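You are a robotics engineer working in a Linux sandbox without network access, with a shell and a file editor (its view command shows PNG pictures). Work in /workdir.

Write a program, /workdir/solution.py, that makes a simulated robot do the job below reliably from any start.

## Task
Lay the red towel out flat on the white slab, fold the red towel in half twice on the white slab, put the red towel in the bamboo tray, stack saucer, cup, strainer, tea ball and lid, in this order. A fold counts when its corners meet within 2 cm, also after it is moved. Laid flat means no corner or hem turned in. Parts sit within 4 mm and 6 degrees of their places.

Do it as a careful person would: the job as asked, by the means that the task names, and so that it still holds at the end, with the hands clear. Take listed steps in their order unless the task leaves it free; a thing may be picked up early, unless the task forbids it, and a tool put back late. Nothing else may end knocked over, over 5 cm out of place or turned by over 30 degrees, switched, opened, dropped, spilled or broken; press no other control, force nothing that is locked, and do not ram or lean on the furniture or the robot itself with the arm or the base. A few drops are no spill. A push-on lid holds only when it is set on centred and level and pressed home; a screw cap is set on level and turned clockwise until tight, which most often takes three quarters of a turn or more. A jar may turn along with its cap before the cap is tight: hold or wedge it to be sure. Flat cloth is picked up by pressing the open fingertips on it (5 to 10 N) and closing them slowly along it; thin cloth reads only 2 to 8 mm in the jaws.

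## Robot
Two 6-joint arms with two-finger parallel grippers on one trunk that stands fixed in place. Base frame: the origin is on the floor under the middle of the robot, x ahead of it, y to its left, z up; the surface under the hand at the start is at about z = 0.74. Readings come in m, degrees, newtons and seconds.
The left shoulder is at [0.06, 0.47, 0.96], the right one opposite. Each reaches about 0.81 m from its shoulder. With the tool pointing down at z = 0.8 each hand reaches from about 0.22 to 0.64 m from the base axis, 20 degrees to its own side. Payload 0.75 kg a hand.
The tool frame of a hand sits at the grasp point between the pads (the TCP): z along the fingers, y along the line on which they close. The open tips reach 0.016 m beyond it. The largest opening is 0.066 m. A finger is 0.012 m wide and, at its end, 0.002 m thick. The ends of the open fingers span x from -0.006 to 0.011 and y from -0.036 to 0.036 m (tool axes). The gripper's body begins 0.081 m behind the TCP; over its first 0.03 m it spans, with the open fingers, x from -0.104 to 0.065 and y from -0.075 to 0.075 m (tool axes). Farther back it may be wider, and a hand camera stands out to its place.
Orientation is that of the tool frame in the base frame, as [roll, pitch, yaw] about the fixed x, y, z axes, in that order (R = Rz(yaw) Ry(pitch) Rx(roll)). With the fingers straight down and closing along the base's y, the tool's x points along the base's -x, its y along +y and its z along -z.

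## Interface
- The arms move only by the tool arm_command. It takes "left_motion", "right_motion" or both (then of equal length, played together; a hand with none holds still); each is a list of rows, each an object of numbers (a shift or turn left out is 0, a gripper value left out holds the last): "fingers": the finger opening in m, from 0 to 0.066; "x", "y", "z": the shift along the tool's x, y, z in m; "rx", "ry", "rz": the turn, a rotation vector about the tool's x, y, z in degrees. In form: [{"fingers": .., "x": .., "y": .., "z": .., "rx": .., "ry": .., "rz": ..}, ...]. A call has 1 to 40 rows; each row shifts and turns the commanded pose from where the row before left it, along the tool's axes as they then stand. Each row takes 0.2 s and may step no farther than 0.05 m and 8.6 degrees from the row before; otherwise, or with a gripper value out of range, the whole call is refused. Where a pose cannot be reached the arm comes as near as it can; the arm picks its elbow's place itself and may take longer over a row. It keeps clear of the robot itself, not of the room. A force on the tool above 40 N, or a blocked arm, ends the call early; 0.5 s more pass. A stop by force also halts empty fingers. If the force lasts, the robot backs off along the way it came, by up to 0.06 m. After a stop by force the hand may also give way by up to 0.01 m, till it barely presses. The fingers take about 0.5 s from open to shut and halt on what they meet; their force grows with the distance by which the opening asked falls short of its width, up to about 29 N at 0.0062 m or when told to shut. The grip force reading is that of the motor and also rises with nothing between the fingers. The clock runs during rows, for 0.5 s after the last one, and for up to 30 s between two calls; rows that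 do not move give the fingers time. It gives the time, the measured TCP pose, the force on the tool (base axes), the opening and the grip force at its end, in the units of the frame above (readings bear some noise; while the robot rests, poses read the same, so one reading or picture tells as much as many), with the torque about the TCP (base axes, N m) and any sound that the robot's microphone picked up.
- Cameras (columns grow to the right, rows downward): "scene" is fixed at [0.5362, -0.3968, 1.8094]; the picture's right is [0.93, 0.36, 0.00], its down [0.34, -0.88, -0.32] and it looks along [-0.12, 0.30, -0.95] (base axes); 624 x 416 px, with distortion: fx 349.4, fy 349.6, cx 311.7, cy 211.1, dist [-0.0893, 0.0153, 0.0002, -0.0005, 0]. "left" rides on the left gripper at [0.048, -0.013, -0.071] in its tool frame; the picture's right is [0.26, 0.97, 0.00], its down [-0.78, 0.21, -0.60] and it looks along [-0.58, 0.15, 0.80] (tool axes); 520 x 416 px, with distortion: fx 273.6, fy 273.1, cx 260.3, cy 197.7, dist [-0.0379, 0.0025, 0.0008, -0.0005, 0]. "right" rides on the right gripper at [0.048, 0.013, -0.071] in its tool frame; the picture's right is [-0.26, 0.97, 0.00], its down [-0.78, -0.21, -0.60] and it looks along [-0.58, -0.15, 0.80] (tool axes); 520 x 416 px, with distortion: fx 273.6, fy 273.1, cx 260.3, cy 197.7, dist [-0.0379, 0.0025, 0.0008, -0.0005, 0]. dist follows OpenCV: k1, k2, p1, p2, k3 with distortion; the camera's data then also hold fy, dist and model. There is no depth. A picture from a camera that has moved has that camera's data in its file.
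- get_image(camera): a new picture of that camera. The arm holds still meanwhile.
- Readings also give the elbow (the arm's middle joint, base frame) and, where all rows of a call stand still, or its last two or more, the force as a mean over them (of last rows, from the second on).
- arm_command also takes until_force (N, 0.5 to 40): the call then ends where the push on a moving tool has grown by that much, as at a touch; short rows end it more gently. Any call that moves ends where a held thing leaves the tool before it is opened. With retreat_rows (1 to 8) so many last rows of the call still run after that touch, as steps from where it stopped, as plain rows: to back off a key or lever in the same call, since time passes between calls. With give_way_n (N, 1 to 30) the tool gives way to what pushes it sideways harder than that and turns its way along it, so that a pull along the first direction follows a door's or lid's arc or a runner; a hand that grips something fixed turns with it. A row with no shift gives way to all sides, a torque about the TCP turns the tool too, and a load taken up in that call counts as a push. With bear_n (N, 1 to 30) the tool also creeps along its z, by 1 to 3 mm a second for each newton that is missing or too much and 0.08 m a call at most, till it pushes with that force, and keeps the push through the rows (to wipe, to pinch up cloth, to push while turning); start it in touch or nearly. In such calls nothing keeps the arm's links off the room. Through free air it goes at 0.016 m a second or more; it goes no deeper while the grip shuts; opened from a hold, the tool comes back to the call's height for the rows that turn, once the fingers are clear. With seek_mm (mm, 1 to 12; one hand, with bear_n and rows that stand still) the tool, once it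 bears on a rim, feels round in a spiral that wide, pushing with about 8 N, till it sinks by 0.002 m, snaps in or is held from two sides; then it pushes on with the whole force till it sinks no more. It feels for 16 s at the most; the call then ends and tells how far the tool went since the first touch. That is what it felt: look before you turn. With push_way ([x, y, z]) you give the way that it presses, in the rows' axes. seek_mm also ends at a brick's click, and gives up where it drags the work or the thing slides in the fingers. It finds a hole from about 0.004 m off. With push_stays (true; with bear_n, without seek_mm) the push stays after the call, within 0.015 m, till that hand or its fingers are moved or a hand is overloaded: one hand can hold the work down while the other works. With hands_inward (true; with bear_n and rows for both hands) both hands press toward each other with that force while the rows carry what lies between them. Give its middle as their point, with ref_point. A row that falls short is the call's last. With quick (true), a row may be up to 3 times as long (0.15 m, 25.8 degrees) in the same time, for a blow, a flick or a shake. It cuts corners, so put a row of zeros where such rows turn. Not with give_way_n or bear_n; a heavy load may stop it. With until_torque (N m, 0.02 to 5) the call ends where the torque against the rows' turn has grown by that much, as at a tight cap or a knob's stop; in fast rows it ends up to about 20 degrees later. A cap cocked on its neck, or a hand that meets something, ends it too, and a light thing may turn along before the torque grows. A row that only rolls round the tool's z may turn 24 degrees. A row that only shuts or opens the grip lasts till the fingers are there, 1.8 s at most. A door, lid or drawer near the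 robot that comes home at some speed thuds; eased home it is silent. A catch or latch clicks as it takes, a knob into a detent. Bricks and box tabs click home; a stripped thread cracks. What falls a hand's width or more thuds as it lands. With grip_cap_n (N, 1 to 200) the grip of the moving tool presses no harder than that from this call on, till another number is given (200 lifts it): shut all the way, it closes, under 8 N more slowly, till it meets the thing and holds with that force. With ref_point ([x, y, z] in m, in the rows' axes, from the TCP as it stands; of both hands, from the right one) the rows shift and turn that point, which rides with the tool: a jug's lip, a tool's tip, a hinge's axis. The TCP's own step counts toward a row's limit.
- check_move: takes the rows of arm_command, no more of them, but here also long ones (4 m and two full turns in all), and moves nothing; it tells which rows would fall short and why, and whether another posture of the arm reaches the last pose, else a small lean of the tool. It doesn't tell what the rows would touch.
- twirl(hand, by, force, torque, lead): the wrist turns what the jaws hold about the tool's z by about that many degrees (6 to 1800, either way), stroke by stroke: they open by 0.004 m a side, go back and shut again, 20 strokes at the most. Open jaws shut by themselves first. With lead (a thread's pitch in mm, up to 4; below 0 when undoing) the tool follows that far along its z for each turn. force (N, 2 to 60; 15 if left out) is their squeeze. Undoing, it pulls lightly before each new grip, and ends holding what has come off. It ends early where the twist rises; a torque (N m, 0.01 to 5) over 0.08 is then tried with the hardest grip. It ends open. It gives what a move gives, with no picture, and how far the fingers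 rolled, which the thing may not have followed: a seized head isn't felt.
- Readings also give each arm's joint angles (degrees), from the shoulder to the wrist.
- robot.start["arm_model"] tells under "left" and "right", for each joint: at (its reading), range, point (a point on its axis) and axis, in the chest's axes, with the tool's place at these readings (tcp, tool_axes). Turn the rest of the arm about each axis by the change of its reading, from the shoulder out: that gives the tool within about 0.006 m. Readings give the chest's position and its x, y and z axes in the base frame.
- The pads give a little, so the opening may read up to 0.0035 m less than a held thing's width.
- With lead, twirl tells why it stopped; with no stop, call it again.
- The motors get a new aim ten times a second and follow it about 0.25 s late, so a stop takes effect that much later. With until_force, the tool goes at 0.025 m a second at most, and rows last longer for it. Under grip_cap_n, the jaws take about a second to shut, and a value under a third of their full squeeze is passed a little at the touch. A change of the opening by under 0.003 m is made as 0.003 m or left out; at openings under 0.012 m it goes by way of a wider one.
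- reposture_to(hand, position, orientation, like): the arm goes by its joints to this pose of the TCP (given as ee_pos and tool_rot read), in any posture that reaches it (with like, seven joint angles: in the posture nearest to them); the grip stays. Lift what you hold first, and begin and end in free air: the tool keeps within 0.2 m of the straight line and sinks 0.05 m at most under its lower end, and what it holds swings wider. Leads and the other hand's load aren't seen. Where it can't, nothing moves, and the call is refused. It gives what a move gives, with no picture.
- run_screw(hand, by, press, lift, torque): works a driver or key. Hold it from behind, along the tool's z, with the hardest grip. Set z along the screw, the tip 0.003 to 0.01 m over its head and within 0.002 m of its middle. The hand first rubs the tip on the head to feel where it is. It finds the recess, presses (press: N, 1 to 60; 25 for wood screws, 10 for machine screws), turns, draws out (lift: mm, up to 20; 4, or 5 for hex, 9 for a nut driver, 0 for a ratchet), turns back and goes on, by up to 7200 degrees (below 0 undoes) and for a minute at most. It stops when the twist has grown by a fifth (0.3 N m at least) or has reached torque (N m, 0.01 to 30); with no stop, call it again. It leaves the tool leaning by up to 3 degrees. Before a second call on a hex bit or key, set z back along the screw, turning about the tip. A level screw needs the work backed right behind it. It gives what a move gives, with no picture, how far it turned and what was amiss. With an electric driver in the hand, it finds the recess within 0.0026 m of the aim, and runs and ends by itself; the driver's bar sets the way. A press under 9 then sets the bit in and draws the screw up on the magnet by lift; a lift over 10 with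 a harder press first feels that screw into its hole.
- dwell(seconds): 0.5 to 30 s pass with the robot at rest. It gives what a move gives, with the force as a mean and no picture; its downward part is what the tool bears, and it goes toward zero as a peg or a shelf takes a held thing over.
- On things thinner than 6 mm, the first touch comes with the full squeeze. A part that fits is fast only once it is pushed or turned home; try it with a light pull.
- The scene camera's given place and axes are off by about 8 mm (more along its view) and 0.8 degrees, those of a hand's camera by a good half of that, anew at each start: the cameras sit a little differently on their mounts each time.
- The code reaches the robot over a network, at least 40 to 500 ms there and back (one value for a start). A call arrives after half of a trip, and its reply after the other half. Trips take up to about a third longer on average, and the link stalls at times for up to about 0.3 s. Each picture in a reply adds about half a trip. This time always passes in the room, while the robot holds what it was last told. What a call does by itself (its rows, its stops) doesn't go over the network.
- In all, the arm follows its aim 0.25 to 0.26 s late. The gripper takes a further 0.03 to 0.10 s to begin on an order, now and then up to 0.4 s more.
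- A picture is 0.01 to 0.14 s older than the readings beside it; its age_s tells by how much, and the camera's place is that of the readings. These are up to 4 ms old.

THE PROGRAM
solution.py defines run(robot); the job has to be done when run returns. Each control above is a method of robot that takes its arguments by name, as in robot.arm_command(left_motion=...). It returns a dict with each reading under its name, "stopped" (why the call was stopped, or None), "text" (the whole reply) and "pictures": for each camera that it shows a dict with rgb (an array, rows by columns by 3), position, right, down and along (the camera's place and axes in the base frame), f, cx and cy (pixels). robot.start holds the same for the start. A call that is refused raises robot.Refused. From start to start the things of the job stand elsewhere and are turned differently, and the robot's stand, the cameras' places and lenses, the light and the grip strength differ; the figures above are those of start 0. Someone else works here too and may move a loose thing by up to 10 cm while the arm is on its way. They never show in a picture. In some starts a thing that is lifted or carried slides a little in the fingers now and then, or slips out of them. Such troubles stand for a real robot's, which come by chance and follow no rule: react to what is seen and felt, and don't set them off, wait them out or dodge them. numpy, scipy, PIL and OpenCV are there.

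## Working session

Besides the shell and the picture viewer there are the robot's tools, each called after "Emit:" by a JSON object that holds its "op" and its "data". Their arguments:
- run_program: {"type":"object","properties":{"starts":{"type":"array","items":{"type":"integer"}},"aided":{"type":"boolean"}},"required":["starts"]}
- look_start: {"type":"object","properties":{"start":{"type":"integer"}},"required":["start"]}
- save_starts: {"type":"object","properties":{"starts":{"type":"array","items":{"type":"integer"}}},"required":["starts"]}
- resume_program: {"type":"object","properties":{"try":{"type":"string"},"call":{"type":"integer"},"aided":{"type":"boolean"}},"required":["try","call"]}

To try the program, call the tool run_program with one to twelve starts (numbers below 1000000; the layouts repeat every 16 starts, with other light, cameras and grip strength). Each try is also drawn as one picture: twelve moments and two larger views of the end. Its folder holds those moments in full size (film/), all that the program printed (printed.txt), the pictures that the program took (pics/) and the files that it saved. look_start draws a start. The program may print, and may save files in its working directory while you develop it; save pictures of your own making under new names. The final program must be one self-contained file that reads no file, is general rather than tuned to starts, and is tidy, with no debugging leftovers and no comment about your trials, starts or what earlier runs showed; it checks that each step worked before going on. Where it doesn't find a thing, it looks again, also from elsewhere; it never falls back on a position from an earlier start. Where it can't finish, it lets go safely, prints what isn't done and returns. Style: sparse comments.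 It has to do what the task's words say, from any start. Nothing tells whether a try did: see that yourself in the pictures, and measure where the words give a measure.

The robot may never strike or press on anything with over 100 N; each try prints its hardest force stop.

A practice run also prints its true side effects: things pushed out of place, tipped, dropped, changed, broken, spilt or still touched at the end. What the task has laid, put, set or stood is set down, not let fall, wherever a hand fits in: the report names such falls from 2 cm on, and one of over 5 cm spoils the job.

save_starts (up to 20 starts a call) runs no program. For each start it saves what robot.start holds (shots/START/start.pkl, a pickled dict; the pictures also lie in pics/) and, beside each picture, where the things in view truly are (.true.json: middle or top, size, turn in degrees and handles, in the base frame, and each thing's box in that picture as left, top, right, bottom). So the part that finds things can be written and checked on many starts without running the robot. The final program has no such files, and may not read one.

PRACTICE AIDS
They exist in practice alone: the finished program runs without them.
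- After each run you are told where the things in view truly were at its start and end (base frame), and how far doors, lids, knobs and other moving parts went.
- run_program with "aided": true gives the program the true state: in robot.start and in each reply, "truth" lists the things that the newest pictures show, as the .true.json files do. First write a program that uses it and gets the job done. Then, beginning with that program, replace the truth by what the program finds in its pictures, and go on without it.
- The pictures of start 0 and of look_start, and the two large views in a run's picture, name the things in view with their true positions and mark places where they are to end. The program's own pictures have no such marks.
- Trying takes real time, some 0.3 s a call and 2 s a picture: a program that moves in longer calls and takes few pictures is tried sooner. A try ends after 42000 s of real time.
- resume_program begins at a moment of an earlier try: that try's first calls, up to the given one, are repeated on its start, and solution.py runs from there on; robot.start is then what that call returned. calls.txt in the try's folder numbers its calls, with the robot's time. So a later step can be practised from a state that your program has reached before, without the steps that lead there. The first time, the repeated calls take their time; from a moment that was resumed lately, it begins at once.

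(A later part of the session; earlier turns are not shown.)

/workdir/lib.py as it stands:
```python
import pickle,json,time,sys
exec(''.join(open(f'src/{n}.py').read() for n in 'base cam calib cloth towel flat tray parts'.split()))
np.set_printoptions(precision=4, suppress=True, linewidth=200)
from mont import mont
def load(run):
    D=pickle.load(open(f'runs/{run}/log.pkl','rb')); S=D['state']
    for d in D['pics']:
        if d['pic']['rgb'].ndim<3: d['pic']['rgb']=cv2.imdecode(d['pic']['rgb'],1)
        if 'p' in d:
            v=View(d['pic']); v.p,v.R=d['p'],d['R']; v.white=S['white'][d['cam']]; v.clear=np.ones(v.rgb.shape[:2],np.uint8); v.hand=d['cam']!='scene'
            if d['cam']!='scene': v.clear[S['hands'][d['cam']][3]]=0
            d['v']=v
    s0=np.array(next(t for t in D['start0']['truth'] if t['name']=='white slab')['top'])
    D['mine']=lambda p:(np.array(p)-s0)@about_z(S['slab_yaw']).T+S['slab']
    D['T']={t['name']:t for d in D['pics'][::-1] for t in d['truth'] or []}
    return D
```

```bash
cd /workdir && cat src/flat.py
```

```text
# ---------------------------------------------------------------- laying the towel flat

DIAGONAL = float(np.hypot(LONG, SHORT))


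def lane(rig):
    """Where the middle between the hands keeps clear of the tea things."""
    return min(rig.slab[1] - 0.02, rig.border - 0.25, 0.02)


def near_hem(rig):
    return max(rig.slab[0] - 0.195, 0.275)


def end_of(rig, top, way):
    """The cloth's farthest point that way with room for a hand, and the way into the cloth from there."""
    cloth = top.points
    free = cloth[has_room(rig, cloth)]
    if not len(free):
        raise Slip
    point = free[np.argmax(free @ way)]
    return point, unit(cloth[np.linalg.norm(cloth - point, axis=1) < 0.045].mean(0) - point)


def straddling(rig, h, p, inward):
    """A pose with the fingertips level, on both sides of the line from p inward as nearly as the arm can."""
    p = at(p, rig.table)
    off = wrap(heading(inward) - h.bearing(p), 180)
    for share in np.linspace(1, 0, 10):
        yaw = h.bearing(p) + share * off
        tilt = h.tilt_for(p, yaw)
        if tilt is not None and abs(tilt) <= (20 if share else 46):
            return p, tool(yaw, tilt)
    raise Slip


def take_open_corner(rig, top):
    """Grips a corner that lies open to view. Gives the hand, or None."""
    def handy(c, h):
        return has_room(rig, c.point) and dist(c.point + BITE * c.inward, h.shoulder) < 0.69

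    for guess in [c for c in find_corners(top) if handy(c, nearer_hand(rig, c.point))][:3]:
        h = nearer_hand(rig, guess.point)
        park(rig, [other(rig, h)])
        for c in find_corners(hover(rig, {h: guess.point + BITE * guess.inward})[h]):
            if c.flaw < 1.2 and handy(c, h):
                if pinch(rig, {h: straddling(rig, h, c.point + (BITE + c.ear / 2) * c.inward, c.inward)}):
                    return h
                let_go(rig, [h])
                break


def take_end(rig, h, guess, way):
    """Grips the cloth at its farthest point that way."""
    for bite in (BITE, BITE + 0.01, BITE + 0.02):
        for _ in range(4):
            point, inward = end_of(rig, hover(rig, {h: guess})[h], way)
            guess, moved = point, dist(point, guess)
            if moved < 0.03:
                break
        print('   end', point[:2], from_corner(rig, point)) #D
        if pinch(rig, {h: straddling(rig, h, point + bite * inward, inward)}):
            return
        let_go(rig, [h])
    raise Slip


def take_near_end(rig, top):
    way = unit([-1.0, -0.2, 0])
    point = end_of(rig, top, way)[0]
    h = nearer_hand(rig, point)
    park(rig, [other(rig, h)])
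    take_end(rig, h, point, way)
    return h


def take_top_layer(rig, top):
    """A pinch in the middle of folded cloth takes its top layer alone."""
    middle = top.points[ndimage.distance_transform_edt(top.cloth)[top.cloth].argmax()]
    h, floor = nearer_hand(rig, middle), 0.006 * (rig.slab[1] - middle[1] > 0.33)
    for force in (2.0, 4.0, 6.0):
        if pinch(rig, {h: carry(h, at(middle, rig.table + floor + 0.003))}, force):
            return h
        let_go(rig, [h])
    raise Slip


def hang_length(rig, h):
    """How far the towel hangs down from this hand, as the other hand sees it."""
    watcher = other(rig, h)
    rig.go({watcher: carry(watcher, [0.36, 0.4 * watcher.side, rig.table + 0.24], 35, -100 * watcher.side)})
    view, drops = rig.look(watcher), np.arange(0.1, 0.5, 0.003)
    pixels = view.pixels(h.tip - drops[:, None, None] * UP + np.arange(-0.12, 0.12, 0.003)[:, None] * direction(0))
    red = (redness(sample(view.rgb.astype(np.float32), pixels) / view.white) > 0.25) & view.within(pixels)
    patches, count = ndimage.label(ndimage.binary_dilation(ndimage.binary_opening(red), iterations=3))
    return drops[(patches == 1 + np.bincount(patches.ravel())[1:].argmax()).any(1)].max() if count else 0.3


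def trail(rig, h):
    """Lets the towel hang out from the hand, and draws its tail out on the table. Gives its length, the tail's likely place and its way."""
    near = np.array([nearest_x(rig) + 0.02, min(-0.14 * h.side, rig.border - 0.06), rig.table])
    far = at([near[0] + 0.235, min(near[1] + 0.3 * h.side, rig.border - 0.08)], rig.table)
    draw(rig, [{h: carry(h, p, tilt)} for p, tilt in ((at(h.tip, max(h.tip[2], rig.table + 0.15)), 15),
                                                      (at((h.tip + near) / 2, rig.table + 0.47), 35), (near + 0.49 * UP, 45))])
    length = np.clip(hang_length(rig, h) + 0.02, 0.22, DIAGONAL - BITE)
    print('  hangs %.3f' % length, lowest(rig, h)) #D
    draw(rig, [{h: carry(h, near + share * (far - near) + (length - sunk) * UP, tilt)} for share, sunk, tilt in
               ((0, -0.02, 45), (0.32, 0.025, 40), (0.74, 0.1, 35), (1, 0.18, 30))], step=0.02)
    return length, near + np.interp(length, (0.22, 0.35), (0.55, 0.37)) * (far - near), unit(near - far)


def abreast(rig, x, height, width, tilt):
    return {h: carry(h, [x, lane(rig) + h.side * width / 2, rig.table + height], tilt, -50 * h.side) for h in rig.hands}


def stretch(rig, height, least, most):
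    """Draws the towel taut between the hands. Gives their distance."""
    x = nearest_x(rig) + 0.275
    draw(rig, [{h: carry(h, at(h.tip, max(h.tip[2], rig.table + 0.14)), 10) for h in rig.hands}, abreast(rig, x, height, least, 35)], step=0.025)
    for width in np.arange(least + 0.02, most + 0.001, 0.02):
        draw(rig, [abreast(rig, x, height, width, 35)], step=0.006, free=False)
        if width - dist(rig.left.tip, rig.right.tip) > 0.014:
            break
    print('  taut %.3f' % dist(rig.left.tip, rig.right.tip), held_corners(rig)) #D
    return dist(rig.left.tip, rig.right.tip)


def take_diagonal(rig, h):
    """Hung up by any point, the towel has a corner lowest. The hands take that in turn till they hold a diagonal, and lay it down."""
    for turn in range(6):
        length, tail, way = trail(rig, h)
        if length < 0.32:
            put_down_at = carry(h, at(h.tip, rig.table + 0.03))
            draw(rig, [{h: put_down_at}])
            let_go(rig, [h])
            tail = end_of(rig, stand_back(rig), way)[0]
            h = nearer_hand(rig, tail - [0, 0.08 * h.side, 0])
            take_end(rig, h, tail, way)
            continue
        take_end(rig, other(rig, h), tail, way)
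        width = stretch(rig, 0.27, 0.34 if length > 0.4 else 0.26, 0.44)
        draw(rig, [abreast(rig, nearest_x(rig) + ahead, height, width - 0.01, tilt) for ahead, height, tilt in
                   ((0.315, 0.23, 35), (0.235, 0.16, 30), (0.075, 0.05, 10), (0.015, 0.015, 0))], step=0.02)
        if width > DIAGONAL - 0.06 - 0.012 * turn:
            return
        let_go(rig, [h])
        park(rig, [h])
        h = other(rig, h)
    raise Slip


def peak_way(h):
    return unit([1.0, 0.6 * h.side, 0])


def take_long_edge(rig):
    """Laid down by its diagonal the towel has two peaks. The stripes tell the upper one, which the hand on its side takes."""
    top = overview(rig)
    middle = at((rig.left.tip + rig.right.tip) / 2, top.origin[2])
    grain = top.grain(middle + np.mgrid[0.05:0.125:0.002, -0.045:0.045:0.002, 0:1].reshape(3, -1).T)[0]
    peaks = {h: end_of(rig, top, peak_way(h))[0] for h in rig.hands}
    h = min(peaks, key=lambda h: abs(wrap(grain - heading(peaks[h] - other(rig, h).tip), 90)))
    let_go(rig, [h])
    take_end(rig, h, peaks[h], peak_way(h))


def lay_out(rig):
    """Lays the towel down by the long edge that the hands hold, drawing it toward the robot."""
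    width, end = stretch(rig, 0.33, 0.28, 0.38), near_hem(rig) + 0.025
    draw(rig, [abreast(rig, end + share * (0.68 - end), height, width - 0.006, tilt) for share, height, tilt in
               ((1, 0.275, 35), (0.76, 0.228, 35), (0.52, 0.17, 20), (0.23, 0.06, 10), (0.07, 0.025, 10), (0, 0.012, 10))], step=0.018)
    let_go(rig, rig.hands)


def turn_over(rig, sheet):
    """Brings what is tucked under to the top."""
    print('  TURN') #D
    edge = Edge(rig, sheet.corners[1:3], 1, (0.03, 0.03), (0, 0))
    edge.take(0.033, 0.001)
    edge.lead([(0.036, 0.025), (0.05, 0.09), (0.06, 0.2), (0.06, 0.28)], 0.02)
    edge.middle, edge.yaw = at([near_hem(rig), lane(rig)], rig.table), 0.0
    edge.lead([(-0.04, 0.28), (-0.04, 0.25), (0.01, 0.235), (0.08, 0.223), (0.125, 0.19), (0.185, 0.11), (0.24, 0.04), (0.262, 0.01)], 0.016)
    let_go(rig, rig.hands)


def sweep(rig, h, origin, yaw, pin, path, gap):
    """One hand holds the towel down at pin while this one's fingertips graze it along the same threads.

    Places are (way from origin toward yaw, way to this hand's side, height)."""
    holder = other(rig, h)

    def pose(hand, place, lift=0.0):
        p = at(origin + place[0] * direction(yaw) + place[1] * direction(yaw + 90 * h.side), rig.table + place[2] + lift)
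        p[:2] = max(p[0], 0.272), min(p[1], rig.border - 0.035)
        if hand is holder:
            return p, hand.lean(p, 0.3 * hand.bearing(p) - 63 * hand.side, 30), gap
        tilt = np.interp(place[1], (0.08, 0.19), (20, -10))
        return p, h.ease(p, tool(yaw - 90 * h.side, tilt), 2), gap

    rig.go({holder: pose(holder, pin, 0.08), h: pose(h, path[0], 0.08)})
    rig.go({holder: pose(holder, pin), h: pose(h, path[0], 0.012)}, step=0.014, free=False)
    rig.go({holder: pose(holder, pin)}, rest=1, press=9)
    rig.go({h: [pose(h, place) for place in path]}, step=0.012, free=False)
    print('  swept', h.name, len(path), ((holder.tip - pose(holder, pin)[0]) * 1000).round(1), ((h.tip - h.goal[0]) * 1000).round(1)) #D
    rig.go({holder: pose(holder, pin, 0.08), h: pose(h, path[-1], 0.08)})


def sweep_hem(rig, sheet, k, height):
    """Pushes the middle of the long hem at corner k open if it is turned in, and runs along it out over that corner."""
    side, lip = 3 if k in (0, 3) else 1, sheet.waist[0] > 0.01
    middle, way = sheet.lines[4 - side if lip else side]
    yaw, inward, end = wrap(heading(way) + 90, 180), 2 - side, LONG / 2 + max(sheet.lack[side], 0) / 2 + 0.01
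    h = rig.hands[int((middle[1] < 0) == (side == 3)) if lip else k // 2]
    if lip:
        start = min(2 * sheet.waist[0] + 0.035, 0.14)
        pin, path = (SHORT - 0.035, -0.02, 0), [(start, 0.01, height), (0.02, 0.01, height), (0.026, 0.04, 0.0035), (0.026, end, 0.003)]
    else:
        pin, path = (0.026, -0.12, 0), [(0.026, 0.06, height), (0.026, end, height)]
    print('  HEM', k, lip) #D
    pin, *path = np.array([pin] + path) * [inward, 1, 1]
    sweep(rig, h, middle - lip * inward * SHORT * direction(yaw), yaw, pin, path, 0.036)


def sweep_side(rig, sheet, h, height):
    print('  HEM', 4 + (h.side < 0), False) #D
    sweep(rig, h, sheet.corners.mean(0), sheet.yaw, (0, -0.12, 0), [(0, 0.06, height), (0, LONG / 2 + sheet.waist[1] / 2, height)], OPEN)


def close_corners(rig, sheet):
    """Where the corners lie as seen from close by, and which of them are turned in."""
    points, turned_in = sheet.corners.copy(), np.ones(4, bool)
    for pair in ((0, 2), (1, 3)):
        tops = hover(rig, {h: points[k] + 0.015 * unit(points.mean(0) - points[k]) for h, k in zip(rig.hands, pair)})
        for h, k in zip(rig.hands, pair):
            c = next((c for c in find_corners(tops[h]) if dist(c.point, points[k]) < 0.035 and c.flaws[0] < 1.3), None)
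            print('   corner', k, c and (round(c.ear * 1000, 1), c.flaws.round(1), from_corner(rig, c.point))) #D
            if c:
                points[k], turned_in[k] = c.point, c.ear > (0.0095 if k in (1, 2) else 0.007)
    return points, turned_in


def square_up(rig, sheet, y, within):
    """Slides the towel to its place on the slab if it lies farther off than that. Gives it as it lies then."""
    middle, yaw, _ = edge_between(*sheet.corners[[0, 3]])
    goal = at([near_hem(rig) + SHORT, y], middle[2])
    if abs(yaw) > 11:
        slide(rig, (middle, yaw), (goal, 0.0), {h: (-0.11, 0.13 * h.side) for h in rig.hands})
        return Sheet(stand_back(rig))
    return pull(rig, sheet, goal - middle) if dist(middle, goal) > within else sheet


def smooth(rig):
    """Sweeps out the worst corner or side, ever closer to the table, for as long as that helps. Gives the sheet and whether it lies flat."""
    before, vain, last = np.full(6, np.inf), np.zeros(6, int), None
    for steps_left in range(11, -1, -1):
        sheet = Sheet(stand_back(rig))
        if sheet.share < 0.55 or abs(sheet.lack[3]) > 0.09:
            break
        sheet = square_up(rig, sheet, lane(rig), 0.035)
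        flaws = np.maximum(sheet.lack, 0) + 0.5 * sheet.dents
        faults = np.r_[flaws + np.roll(flaws, 1) + 0.001 * np.maximum(sheet.angles - 105, 0), [2 * sheet.waist[1]] * 2]
        if sheet.share > 0.955 and sheet.lack.max() < 0.025 and sheet.dents.max() < 0.02:
            points, turned_in = close_corners(rig, sheet)
            short = np.tile([SHORT, LONG], 2) - np.linalg.norm(points - np.roll(points, -1, 0), axis=1)
            print('   short', (short * 1000).round()) #D
            if not turned_in.any() and max(*short, *sheet.waist) < 0.013 and sheet.dents.max() < 0.016:
                return sheet, True
            faults[:4] += 0.06 * turned_in
        if last is not None:
            vain[last] += faults[last] > 0.8 * before[last]
        worth = faults * [0.7, 1, 1, 0.7, 1, 1] * (vain < [2, 2, 2, 2, 1, 1]) * 0.7 ** vain
        last, before = int(worth.argmax()), faults
        if worth[last] < 0.45 * faults.max() or not steps_left:
            break
        height = 0.0008 if vain[last] else 0.002
        if last < 4:
            sweep_hem(rig, sheet, last, height)
        else:
            sweep_side(rig, sheet, rig.hands[last - 4], height)
    return sheet, False


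def flatten(rig, folded):
    top = stand_back(rig)
    if Sheet(top).share < 0.9 or not folded:
        take_diagonal(rig, take_open_corner(rig, top) or take_near_end(rig, top) if not folded else take_top_layer(rig, top))
        take_long_edge(rig)
        lay_out(rig)
    sheet, flat = smooth(rig)
    if not flat and sheet.share > 0.8 and abs(sheet.lack[1]) < 0.03:
        turn_over(rig, sheet)
        sheet, flat = smooth(rig)
    if not flat:
        raise Slip
    for _ in range(2):
        spots = (sheet.corners - rig.slab) @ about_z(rig.slab_yaw)
        room = at(np.array(SLAB) / 2 - 0.006, 1)
        shift = np.maximum(-room - spots.min(0), 0) + np.minimum(room - spots.max(0), 0)
        shift[1] = min(shift[1], rig.border - 0.015 - sheet.corners[:, 1].max())
        if np.linalg.norm(shift) > 0.005:
            sheet = pull(rig, sheet, shift)
    return sheet
```

```bash
cd /workdir && for r in 126 127 128; do echo == $r; cat runs/${r}_start1/mine.txt | cut -c1-230; done; ls runs | tail -15
```

```text
== 126
VARIANT dict(d=0.05,span=(0.115,0.062),pinch=[(0.067,0.056,1)])
  [job #0 t=271] [[492, 162, 2], [485, -224, 2], [483, -227, 1], [489, 165, 1]] open 0.52 top 0.75
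   sheet 1.062 yaw -1 [106. 100.  96. 105.] [-3.  1. -1.  3.] [5. 4. 3. 4.] [-4. -3.]
pins [array([ 1.9, -3.1,  6.8]), array([1.6, 2.5, 6.2])]
!! hands 12 mm apart 280.6
pins [array([ 8. , -0.3,  6.8]), array([4.6, 1.5, 5.6])]
arched t=283 pairs 337 345 cross 5 4 all 345 [[-169, 4, 2], [168, 1, 2], [172, 0, 1], [-173, 1, 1]] hands [-31, -77, 7] [29, -80, 6] 0.0659 0.0659
arched t=287 pairs 337 344 cross 4 4 all 344 [[-169, 4, 2], [168, 1, 2], [172, 0, 1], [-172, 1, 1]] hands [-124, -216, 105] [40, -87, 82] 0.0659 0.0659
   down right [-0.3 -0.3  2.5] tilt 0
   shut right [3.7 3.7 6.6] 0.0029
pinched t=300 pairs 296 303 cross 4 4 all 303 [[-152, 69, 2], [144, 69, 2], [148, 68, 1], [-155, 67, 1]] hands [-325, -158, 149] [-4, 4, 7] 0.0659 0.0029
lifting t=303 pairs 210 215 cross 3 4 all 215 [[-145, 71, 2], [65, 76, 2], [68, 74, 1], [-147, 69, 1]] hands [-325, -158, 149] [-39, 1, 81] 0.0659 0.0029
hang t=309 pairs 30 7 cross 18 9 all 30 [[18, 76, 71], [28, 51, 59], [24, 57, 62], [18, 60, 62]] hands [-82, -114, 115] [-1, 0, 207] 0.0659 0.0029
touch t=312 pairs 30 8 cross 7 19 all 30 [[107, 77, 1], [137, 73, 1], [118, 72, 1], [110, 71, 1]] hands [-82, -113, 114] [170, 3, 125] 0.0659 0.0029
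down t=316 pairs 17 1 cross 3 18 all 19 [[148, 70, 5], [165, 70, 1], [147, 68, 3], [146, 68, 4]] hands [-82, -113, 114] [299, -1, 9] 0.0659 0.0029
  [job #20 t=323] [[471, -59, 5], [470, -75, 1], [468, -57, 2], [468, -56, 4]] open 0.26 top 0.756
   sheet 1.091 yaw -1 [104.  97. 103. 106.] [-2. -0.  1. -5.] [3. 3. 3. 5.] [-4. -7.]
FOLD2 t=323 pairs 17 2 cross 4 18 all 19 [[149, 71, 5], [165, 70, 1], [147, 68, 2], [146, 68, 4]]
== 127
VARIANT dict()
  [folded #0 t=271] [[492, 162, 2], [485, -224, 2], [483, -227, 1], [489, 165, 1]] open 0.52 top 0.75
   sheet 1.062 yaw -0 [106. 100.  96. 105.] [-3.  1. -1.  3.] [5. 4. 3. 4.] [-4. -3.]
FOLD t=271 pairs 386 392 cross 4 4 all 392 [[73, 193, 2], [69, -193, 2], [67, -196, 1], [70, 196, 1]]
arched t=283 pairs 348 356 cross 5 5 all 356 [[-179, 62, 2], [169, 69, 2], [173, 67, 1], [-183, 60, 1]] hands [-41, -16, 81] [43, -20, 82] 0.0659 0.0659
   down right [-1.7 -1.   1.5] tilt 0
   shut right [3.4 1.  3.7] 0.0086
pinched t=298 pairs 323 334 cross 4 8 all 334 [[-172, 62, 2], [151, 65, 3], [159, 63, 1], [-175, 59, 1]] hands [-528, -158, 288] [-1, 3, 5] 0.0659 0.0086
hang t=306 pairs 26 69 cross 48 18 all 69 [[-1, 58, 2], [6, 34, 8], [22, 30, 1], [-46, 41, 1]] hands [-457, -72, 288] [1, 2, 172] 0.0659 0.0084
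touch t=307 pairs 57 92 cross 53 17 all 92 [[32, 84, 1], [66, 38, 2], [80, 28, 1], [-9, 50, 1]] hands [-457, -72, 288] [150, -1, 93] 0.0659 0.0084
down t=310 pairs 54 81 cross 48 18 all 81 [[78, 81, 2], [115, 42, 2], [130, 33, 1], [50, 43, 1]] hands [-457, -72, 288] [244, -2, 11] 0.0659 0.0084
  [folded #11 t=316] [[418, -33, 1], [378, -72, 2], [369, -87, 1], [379, -5, 1]] open 0.27 top 0.775
   sheet 1.148 yaw 1 [100. 100. 105. 103.] [-9. -0. 10. -0.] [27.  7.  6. 11.] [ -8. -18.]
FOLD t=316 pairs 55 83 cross 48 18 all 83 [[75, 89, 1], [35, 51, 2], [26, 36, 1], [37, 118, 1]]
Traceback (most recent call last):
  File "solution.py", line 1573, in job
    stow(rig, second_fold(rig, folded(rig, (LONG, SHORT / 2), 0.0)) if not V.get('stow') else folded(rig, (LONG / 2, SHORT / 2), 0.0))
              ~~~~~~~~~~~^^^^^^^^^^^^^^^^^^^^^^^^^^^^^^^^^^^^^^^^^^
  File "solution.py", line 1543, in second_fold
    return folded(rig, (LONG / 2, SHORT / 2), 0.0)
  File "solution.py", line 1512, in folded
    raise Slip
<run_path>.Slip

  [job #12 t=316] [[418, -33, 1], [378, -72, 2], [369, -87, 1], [379, -5, 1]] open 0.27 top 0.775
   sheet 0.287 yaw 1 [ 95. 100. 109. 101.] [126. 195. 145. 195.] [27.  7.  6. 12.] [127. 177.]
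== 128
VARIANT dict()
  [folded #0 t=271] [[492, 162, 2], [485, -224, 2], [483, -227, 1], [489, 165, 1]] open 0.52 top 0.75
   sheet 1.062 yaw -0 [106. 100.  96. 105.] [-3.  1. -1.  3.] [5. 4. 3. 4.] [-4. -3.]
FOLD t=271 pairs 386 392 cross 4 4 all 392 [[73, 193, 2], [69, -193, 2], [67, -196, 1], [70, 196, 1]]
pins [array([7.7, 7. , 6.3]), array([ 5.3, -5. ,  5.5])]
  [second_fold #2 t=289] [[494, 138, 2], [490, -197, 2], [489, -201, 1], [492, 140, 1]] open 0.45 top 0.776
   sheet 1.059 yaw 0 [114.  98.  99. 109.] [-1.  0.  1.  5.] [5. 8. 4. 4.] [-4. -4.]
arched t=289 pairs 334 341 cross 4 4 all 341 [[-168, 72, 2], [167, 68, 2], [171, 67, 1], [-171, 70, 1]]
   down right [2.  1.7 8.6] tilt 1
   shut right [2.  3.8 6.6] 0.0029
pinched t=302 pairs 298 309 cross 10 3 all 309 [[-152, 69, 2], [147, 62, 3], [149, 62, 1], [-160, 66, 1]] hands [-530, -155, 291] [-4, 2, 8] 0.0659 0.0029
hang t=310 pairs 23 16 cross 20 6 all 23 [[-3, 66, 20], [14, 54, 10], [13, 60, 12], [1, 61, 1]] hands [-457, -70, 291] [-1, 1, 163] 0.0659 0.0029
touch t=312 pairs 13 14 cross 16 10 all 24 [[66, 86, 7], [74, 77, 1], [65, 80, 3], [51, 83, 1]] hands [-457, -70, 291] [145, 3, 94] 0.0659 0.0029
down t=314 pairs 10 13 cross 17 8 all 21 [[97, 68, 6], [104, 62, 1], [95, 62, 3], [82, 63, 1]] hands [-457, -70, 291] [249, -3, 5] 0.0659 0.0032
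  [folded #11 t=321] [[405, -53, 7], [398, -60, 1], [399, -52, 3], [400, -39, 1]] open 0.26 top 0.762
   sheet 1.099 yaw 1 [126. 107.  99. 111.] [-1.  4.  3. -6.] [6. 3. 3. 8.] [-4. -8.]
FOLD t=321 pairs 12 13 cross 16 8 all 21 [[71, 92, 7], [64, 85, 1], [65, 93, 3], [67, 106, 1]]
   tray [ 0.4274 -0.4671  0.7557] 0.0 0.91
   tray [ 0.4294 -0.4681  0.7557] 0.0 0.89
   down right [0.5 2.  4.6] tilt 5
!! call not played 332.0 stopped in row 5 (right hand): the force on the tool passed its limit at 57 N (the readings are from after the stop); the commanded pose is now the measured one []
!! call not played 333.1 stopped in row 3 (right hand): the force on the tool passed its limit at 49 N (the readings are from after the stop); the commanded pose is now the measured one []
!! call not played 334.2 stopped in row 3 (right hand): the force on the tool passed its limit at 54 N (the readings are from after the stop); the commanded pose is now the measured one []
!! call not played 335.3 stopped in row 1 (right hand): the force on the tool passed its limit at 49 N (the readings are from after the stop); the commanded pose is now the measured one []
   shut right [ 7.3 -4.4  3.2] 0.0097
pinched t=337 pairs 12 11 cross 21 8 all 21 [[-201, 88, 5], [-201, 77, 1], [-209, 78, 3], [-220, 79, 2]] hands [-745, -44, 289] [-46, 7, 3] 0.0659 0.0097
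hang t=349 pairs 43 13 cross 91 114 all 127 [[-200, 36, 1], [-170, 66, 2], [-226, -17, -54], [-231, -28, -57]] hands [-130, 372, 140] [-173, 6, 181] 0.0659 0.0023
rim t=359 pairs 49 19 cross 109 146 all 157 [[-167, 29, 14], [-154, 76, 19], [-231, -45, -7], [-227, -62, 1]] hands [-160, 966, 284] [-4, -4, 54] 0.0659 0.0023
down t=362 pairs 50 20 cross 103 139 all 150 [[-131, 29, 24], [-124, 77, 11], [-187, -46, 1], [-182, -60, 15]] hands [-160, 966, 284] [45, 3, 18] 0.0659 0.0046
opened t=364 pairs 52 18 cross 103 142 all 152 [[-204, 29, 23], [-189, 77, 10], [-257, -48, 1], [-249, -63, 8]] hands [-252, 967, 284] [-19, 0, 13] 0.0659 0.0645
  [folded #26 t=370] [[319, -440, 24], [333, -391, 10], [266, -516, 1], [273, -531, 9]] open 0.29 top 0.789
   sheet 1.230 yaw 21 [105. 114. 116. 170.] [-65.  51. -19.  48.] [81. 12. 17. 11.] [-55.  -8.]
FOLD t=370 pairs 52 18 cross 104 142 all 152 [[-49, 61, 24], [-19, 101, 10], [-126, 9, 1], [-125, -7, 9]]
Traceback (most recent call last):
  File "solution.py", line 1565, in job
    stow(rig, second_fold(rig, folded(rig, (LONG, SHORT / 2), 0.0)) if not V.get('stow') else folded(rig, (LONG / 2, SHORT / 2), 0.0))
    ~~~~^^^^^^^^^^^^^^^^^^^^^^^^^^^^^^^^^^^^^^^^^^^^^^^^^^^^^^^^^^^^^^^^^^^^^^^^^^^^^^^^^^^^^^^^^^^^^^^^^^^^^^^^^^^^^^^^^^^^^^^^^^^^^^
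  File "solution.py", line 1559, in stow
    return folded(rig, (SHORT / 2, LONG / 2), yaw)
  File "solution.py", line 1502, in folded
    raise Slip
<run_path>.Slip

  [job #27 t=370] [[319, -440, 24], [333, -391, 10], [266, -516, 1], [273, -531, 9]] open 0.29 top 0.789
   sheet 0.308 yaw -20 [101.  94. 134. 143.] [ 93. 202.  79. 273.] [ 6. 43. 10. 18.] [ 53. 233.]
122_start11
122_start2
122_start3
122_start4
122_start5
122_start6
122_start7
122_start8
122_start9
123_start1
124_start1
125_start1
126_start1
127_start1
128_start1
```

```bash
cd /workdir && cat raw.py zz.py callat.py dry.py; W=380 C=4 python3 raw.py "126_start1:arch,half shut,shut,hang" "128_start1:arch,half shut,shut,hang"
```

```text
import pickle,sys,os,cv2
from mont import mont
# raw.py run:tag,tag|i ... : raw pictures
ims=[];lab=[];W=int(os.environ.get('W',380))
for a in sys.argv[1:]:
    r,ks=a.split(':');D=pickle.load(open(f'runs/{r}/log.pkl','rb'))
    for k in ks.split(','):
        for i in ([int(k)] if k.lstrip('-').isdigit() else [i for i,d in enumerate(D['pics']) if d['tag']==k and d['cam']!='scene']):
            d=D['pics'][i];im=d['pic']['rgb']
            if im.ndim<3: im=cv2.imdecode(im,1)
            im=im[...,::-1] if d['cam']=='scene' else im[::-1,::-1,::-1]
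            ims.append(cv2.resize(im,(W,W*4//5),interpolation=cv2.INTER_AREA));lab.append('%s #%d %s'%(r[:3]+r[9:].join('s '),i,d['tag']))
mont(ims,'v/m.png',int(os.environ.get('C',4)),1,labels=lab)
exec(open('lib.py').read())
# zz.py run:i,j ... : big top views centred on the towel
import os
ims=[];lab=[]
for a in sys.argv[1:]:
    r,ks=a.split(':');D=load(r)
    for k in ks.split(','):
        for i in ([int(k)] if k.lstrip('-').isdigit() else [i for i,d in enumerate(D['pics']) if d['tag']==k and d['cam']=='scene']):
            d=D['pics'][i];t=next(t for t in d['truth'] if t['name']=='red towel')
            top=Top(d['v'],at(D['mine'](t['centre']),D['state']['table']+0.001),float(os.environ.get('H',0.23)),float(os.environ.get('ST',0.0011)))
            im=np.ascontiguousarray(np.clip(top.rgb*225,0,255).astype(np.uint8)[...,::-1])
            for c in D['mine'](t['own_corners']): cv2.circle(im,tuple(int(v) for v in top.pixels(c)),3,(0,255,0),1)
            n=len(im);cut=float(os.environ.get('CUT',0.13));ims.append(im[::-1,::-1][int(n*cut):int(n*(1-cut))]);lab.append('%s #%d %s %.2f'%(r[:3]+r[9:].join('s '),i,d['tag'],t['lies_open']))
mont(ims,'v/m.png',int(os.environ.get('C',3)),1,labels=lab)
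import pickle,sys
# callat.py run:picture ... : the call number before that picture
for a in sys.argv[1:]:
    r,k=a.split(':');D=pickle.load(open(f'runs/{r}/log.pkl','rb'))
    d=D['pics'][int(k)] if k.lstrip('-').isdigit() else next(d for d in D['pics'] if d['tag']==k)
    L=[l.split() for l in open(f'runs/{r}/calls.txt') if l[0].isdigit()]
    print(a,min((l for l in L if l[3]!='get_image'),key=lambda l:abs(float(l[1])-d['clock'])))
import pickle,sys,traceback,types
SRC=list('' if l.endswith('#D') and not l.startswith('V =') else l for n in 'base cam calib cloth towel flat tray fold'.split() for l in open(f'src/{n}.py').read().split('\n')); exec('\n'.join(SRC))
start=pickle.load(open('shots/0/start.pkl','rb'))
W={}; NOW={}
def send(self,tracks,free=True,gain=1,**o):
    st=[f for f in traceback.extract_stack() if f.name not in('send','go','draw','<module>','lead','settle','move_jaws','<lambda>')]
    key=NOW['case']+' '+'/'.join(f.name for f in st[-2:])+' '+SRC[st[-1].lineno-1].strip()[:44]*(st[-1].filename=='<string>') if st else ''; w=W.setdefault(key,[1,99,1,1,0])
    for steps in zip(*tracks.values()):
        for h,(q,g) in zip(tracks,steps):
            h.q=h.aim=h.order=h.slack=q
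            if g is not None: h.gap=max(g,0.002)
        B=[h.balls(*h.pose,h.gap) for h in self.hands]
        w[0]=min(w[0],space(*B)); w[1]=min([w[1]]+[np.degrees(min((h.q-LOW).min(),(HIGH-h.q).min())) for h in tracks])
        for c,r in B:
            w[2]=min(w[2],(np.hypot(np.maximum(c[:,0]-0.185,0),np.maximum(c[:,2]-0.833,0))-r).min()); w[3]=min(w[3],(c[:,2]-r)[np.r_[:14,22]].min()-0.74)
        w[4]=max([w[4]]+[np.degrees(np.arccos(min(-h.pose[1][2,2],1))) for h in tracks])
    return True
Rig.send=send; Hand.pushing=lambda s,f:s.aim
Rig.fingers=lambda s,hs,o,**k:[setattr(h,'gap',o) for h in hs]
Rig.look=lambda *a:None
def fake(c,yaw,size=(LONG,SHORT),waist=(0,0)):
    k=np.array([at(c,0.74)+a*size[1]/2*direction(yaw)+b*size[0]/2*direction(yaw+90) for a,b in((1,1),(-1,1),(-1,-1),(1,-1))])
    return types.SimpleNamespace(corners=k,yaw=yaw,share=1,lack=np.zeros(4),waist=waist,lines=[((a+b)/2,unit(b-a)) for a,b in zip(k,np.roll(k,-1,0))])
see_corner=lambda rig,h,guess,*a:guess
def see_end(rig,c,ends,r): NOW['end']=edge_between(*ends); return ends
see_edge=lambda *a:0.0
hang_length=(lambda f:lambda rig,h:(rig.go({other(rig,h): carry(other(rig,h), [0.36, 0.4 * -h.side, rig.table + 0.24], 35, 100 * h.side)}),NOW['len'])[1])(0)
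_slide=slide
def slide(rig,a,b,s): NOW['slid']=b; _slide(rig,a,b,s)
def stand_back(rig): park(rig); return sys._getframe(1).f_code.co_name
def Sheet(tag,size=(LONG,SHORT),yaw=0):
    if size==(LONG/2,SHORT): return fake(NOW['slid'][0],NOW['slid'][1]-90,size)
    if size==(LONG,SHORT): return fake(*NOW['slid'],size)
    if tag=='stow': return fake(find_tray(rig)[0],yaw,size)
    m,y,w=NOW['end']; return fake(m+size[1]/2*direction(y),yaw,size)
Top=lambda *a:None
find_corners=lambda t:[]
end_of=lambda rig,top,way:(NOW['guess'],-way)
_te=take_end
def take_end(rig,h,g,w): NOW['guess']=g; _te(rig,h,g,w)
find_tray=lambda rig:(np.array([nearest_x(rig) + 0.182, min(-0.47, rig.slab[1] - 0.43), rig.table]), 0.0)
for sx,sy,b in ((0.448,-0.02,0.24),(0.448,0.03,0.145),(0.448,0.08,0.2),(0.498,-0.07,0.23),(0.498,0.03,0.24)):
    rig=Rig(types.SimpleNamespace(start=start)); rig.slab=np.array([sx,sy,0.74]); rig.border=sy+b; NOW['case']=''; park(rig); W.clear(); print('==',sx,sy,b)
    c=np.array([near_hem(rig)+0.135,lane(rig),0.74]); s=fake(c,0); L,R=rig.hands
    def held(h): pinch(rig,{h:straddling(rig,h,c-[0.1,0,0],direction(0))}); return h
    def diag(h,l): NOW['len']=l; NOW['guess']=c-[0.05,0,0]; take_diagonal(rig,held(h))
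    def lay(): [setattr(h,'gap',0.002) for h in rig.hands]; lay_out(rig)
    cases={'fold':lambda:stow(rig,second_fold(rig,first_fold(rig,s)))}
    if sys.argv[1:]:
        cases={**{'hem%d%s'%(k,'L'*(w>0)):lambda k=k,w=w:sweep_hem(rig,fake(c,0,waist=(w,0)),k,0.002) for k in range(4) for w in (0,0.06)},
          'sideL':lambda:sweep_side(rig,s,L,0.002),'sideR':lambda:sweep_side(rig,s,R,0.002),'turn':lambda:turn_over(rig,s),'close':lambda:close_corners(rig,s),
          'square':lambda:square_up(rig,fake(c,20),0,0),'diagL':lambda:diag(L,0.44),'diagR':lambda:diag(R,0.33),'lay':lay,
          **{'pull%d'%a:lambda a=a:pull(rig,fake(c-0.04*direction(a),0),0.04*direction(a)) for a in range(0,360,45)}}
    for NOW['case'],f in cases.items():
        try: f()
        except (Trouble,Slip): print(NOW['case'],traceback.format_exc()[-300:])
        rig.go({h:(at(h.tip,max(h.tip[2],0.88)),None,OPEN) for h in rig.hands}); park(rig)
    for k,w in W.items():
        if w[0]<0.012 or w[1]<0.3 or w[2]<0.012 or w[3]<0.02 or w[4]>66: print('  %-75s apart %.0f joint %.1f stand %.0f low %.0f tilt %.0f'%(k,w[0]*1e3,w[1],w[2]*1e3,w[3]*1e3,w[4]))
```

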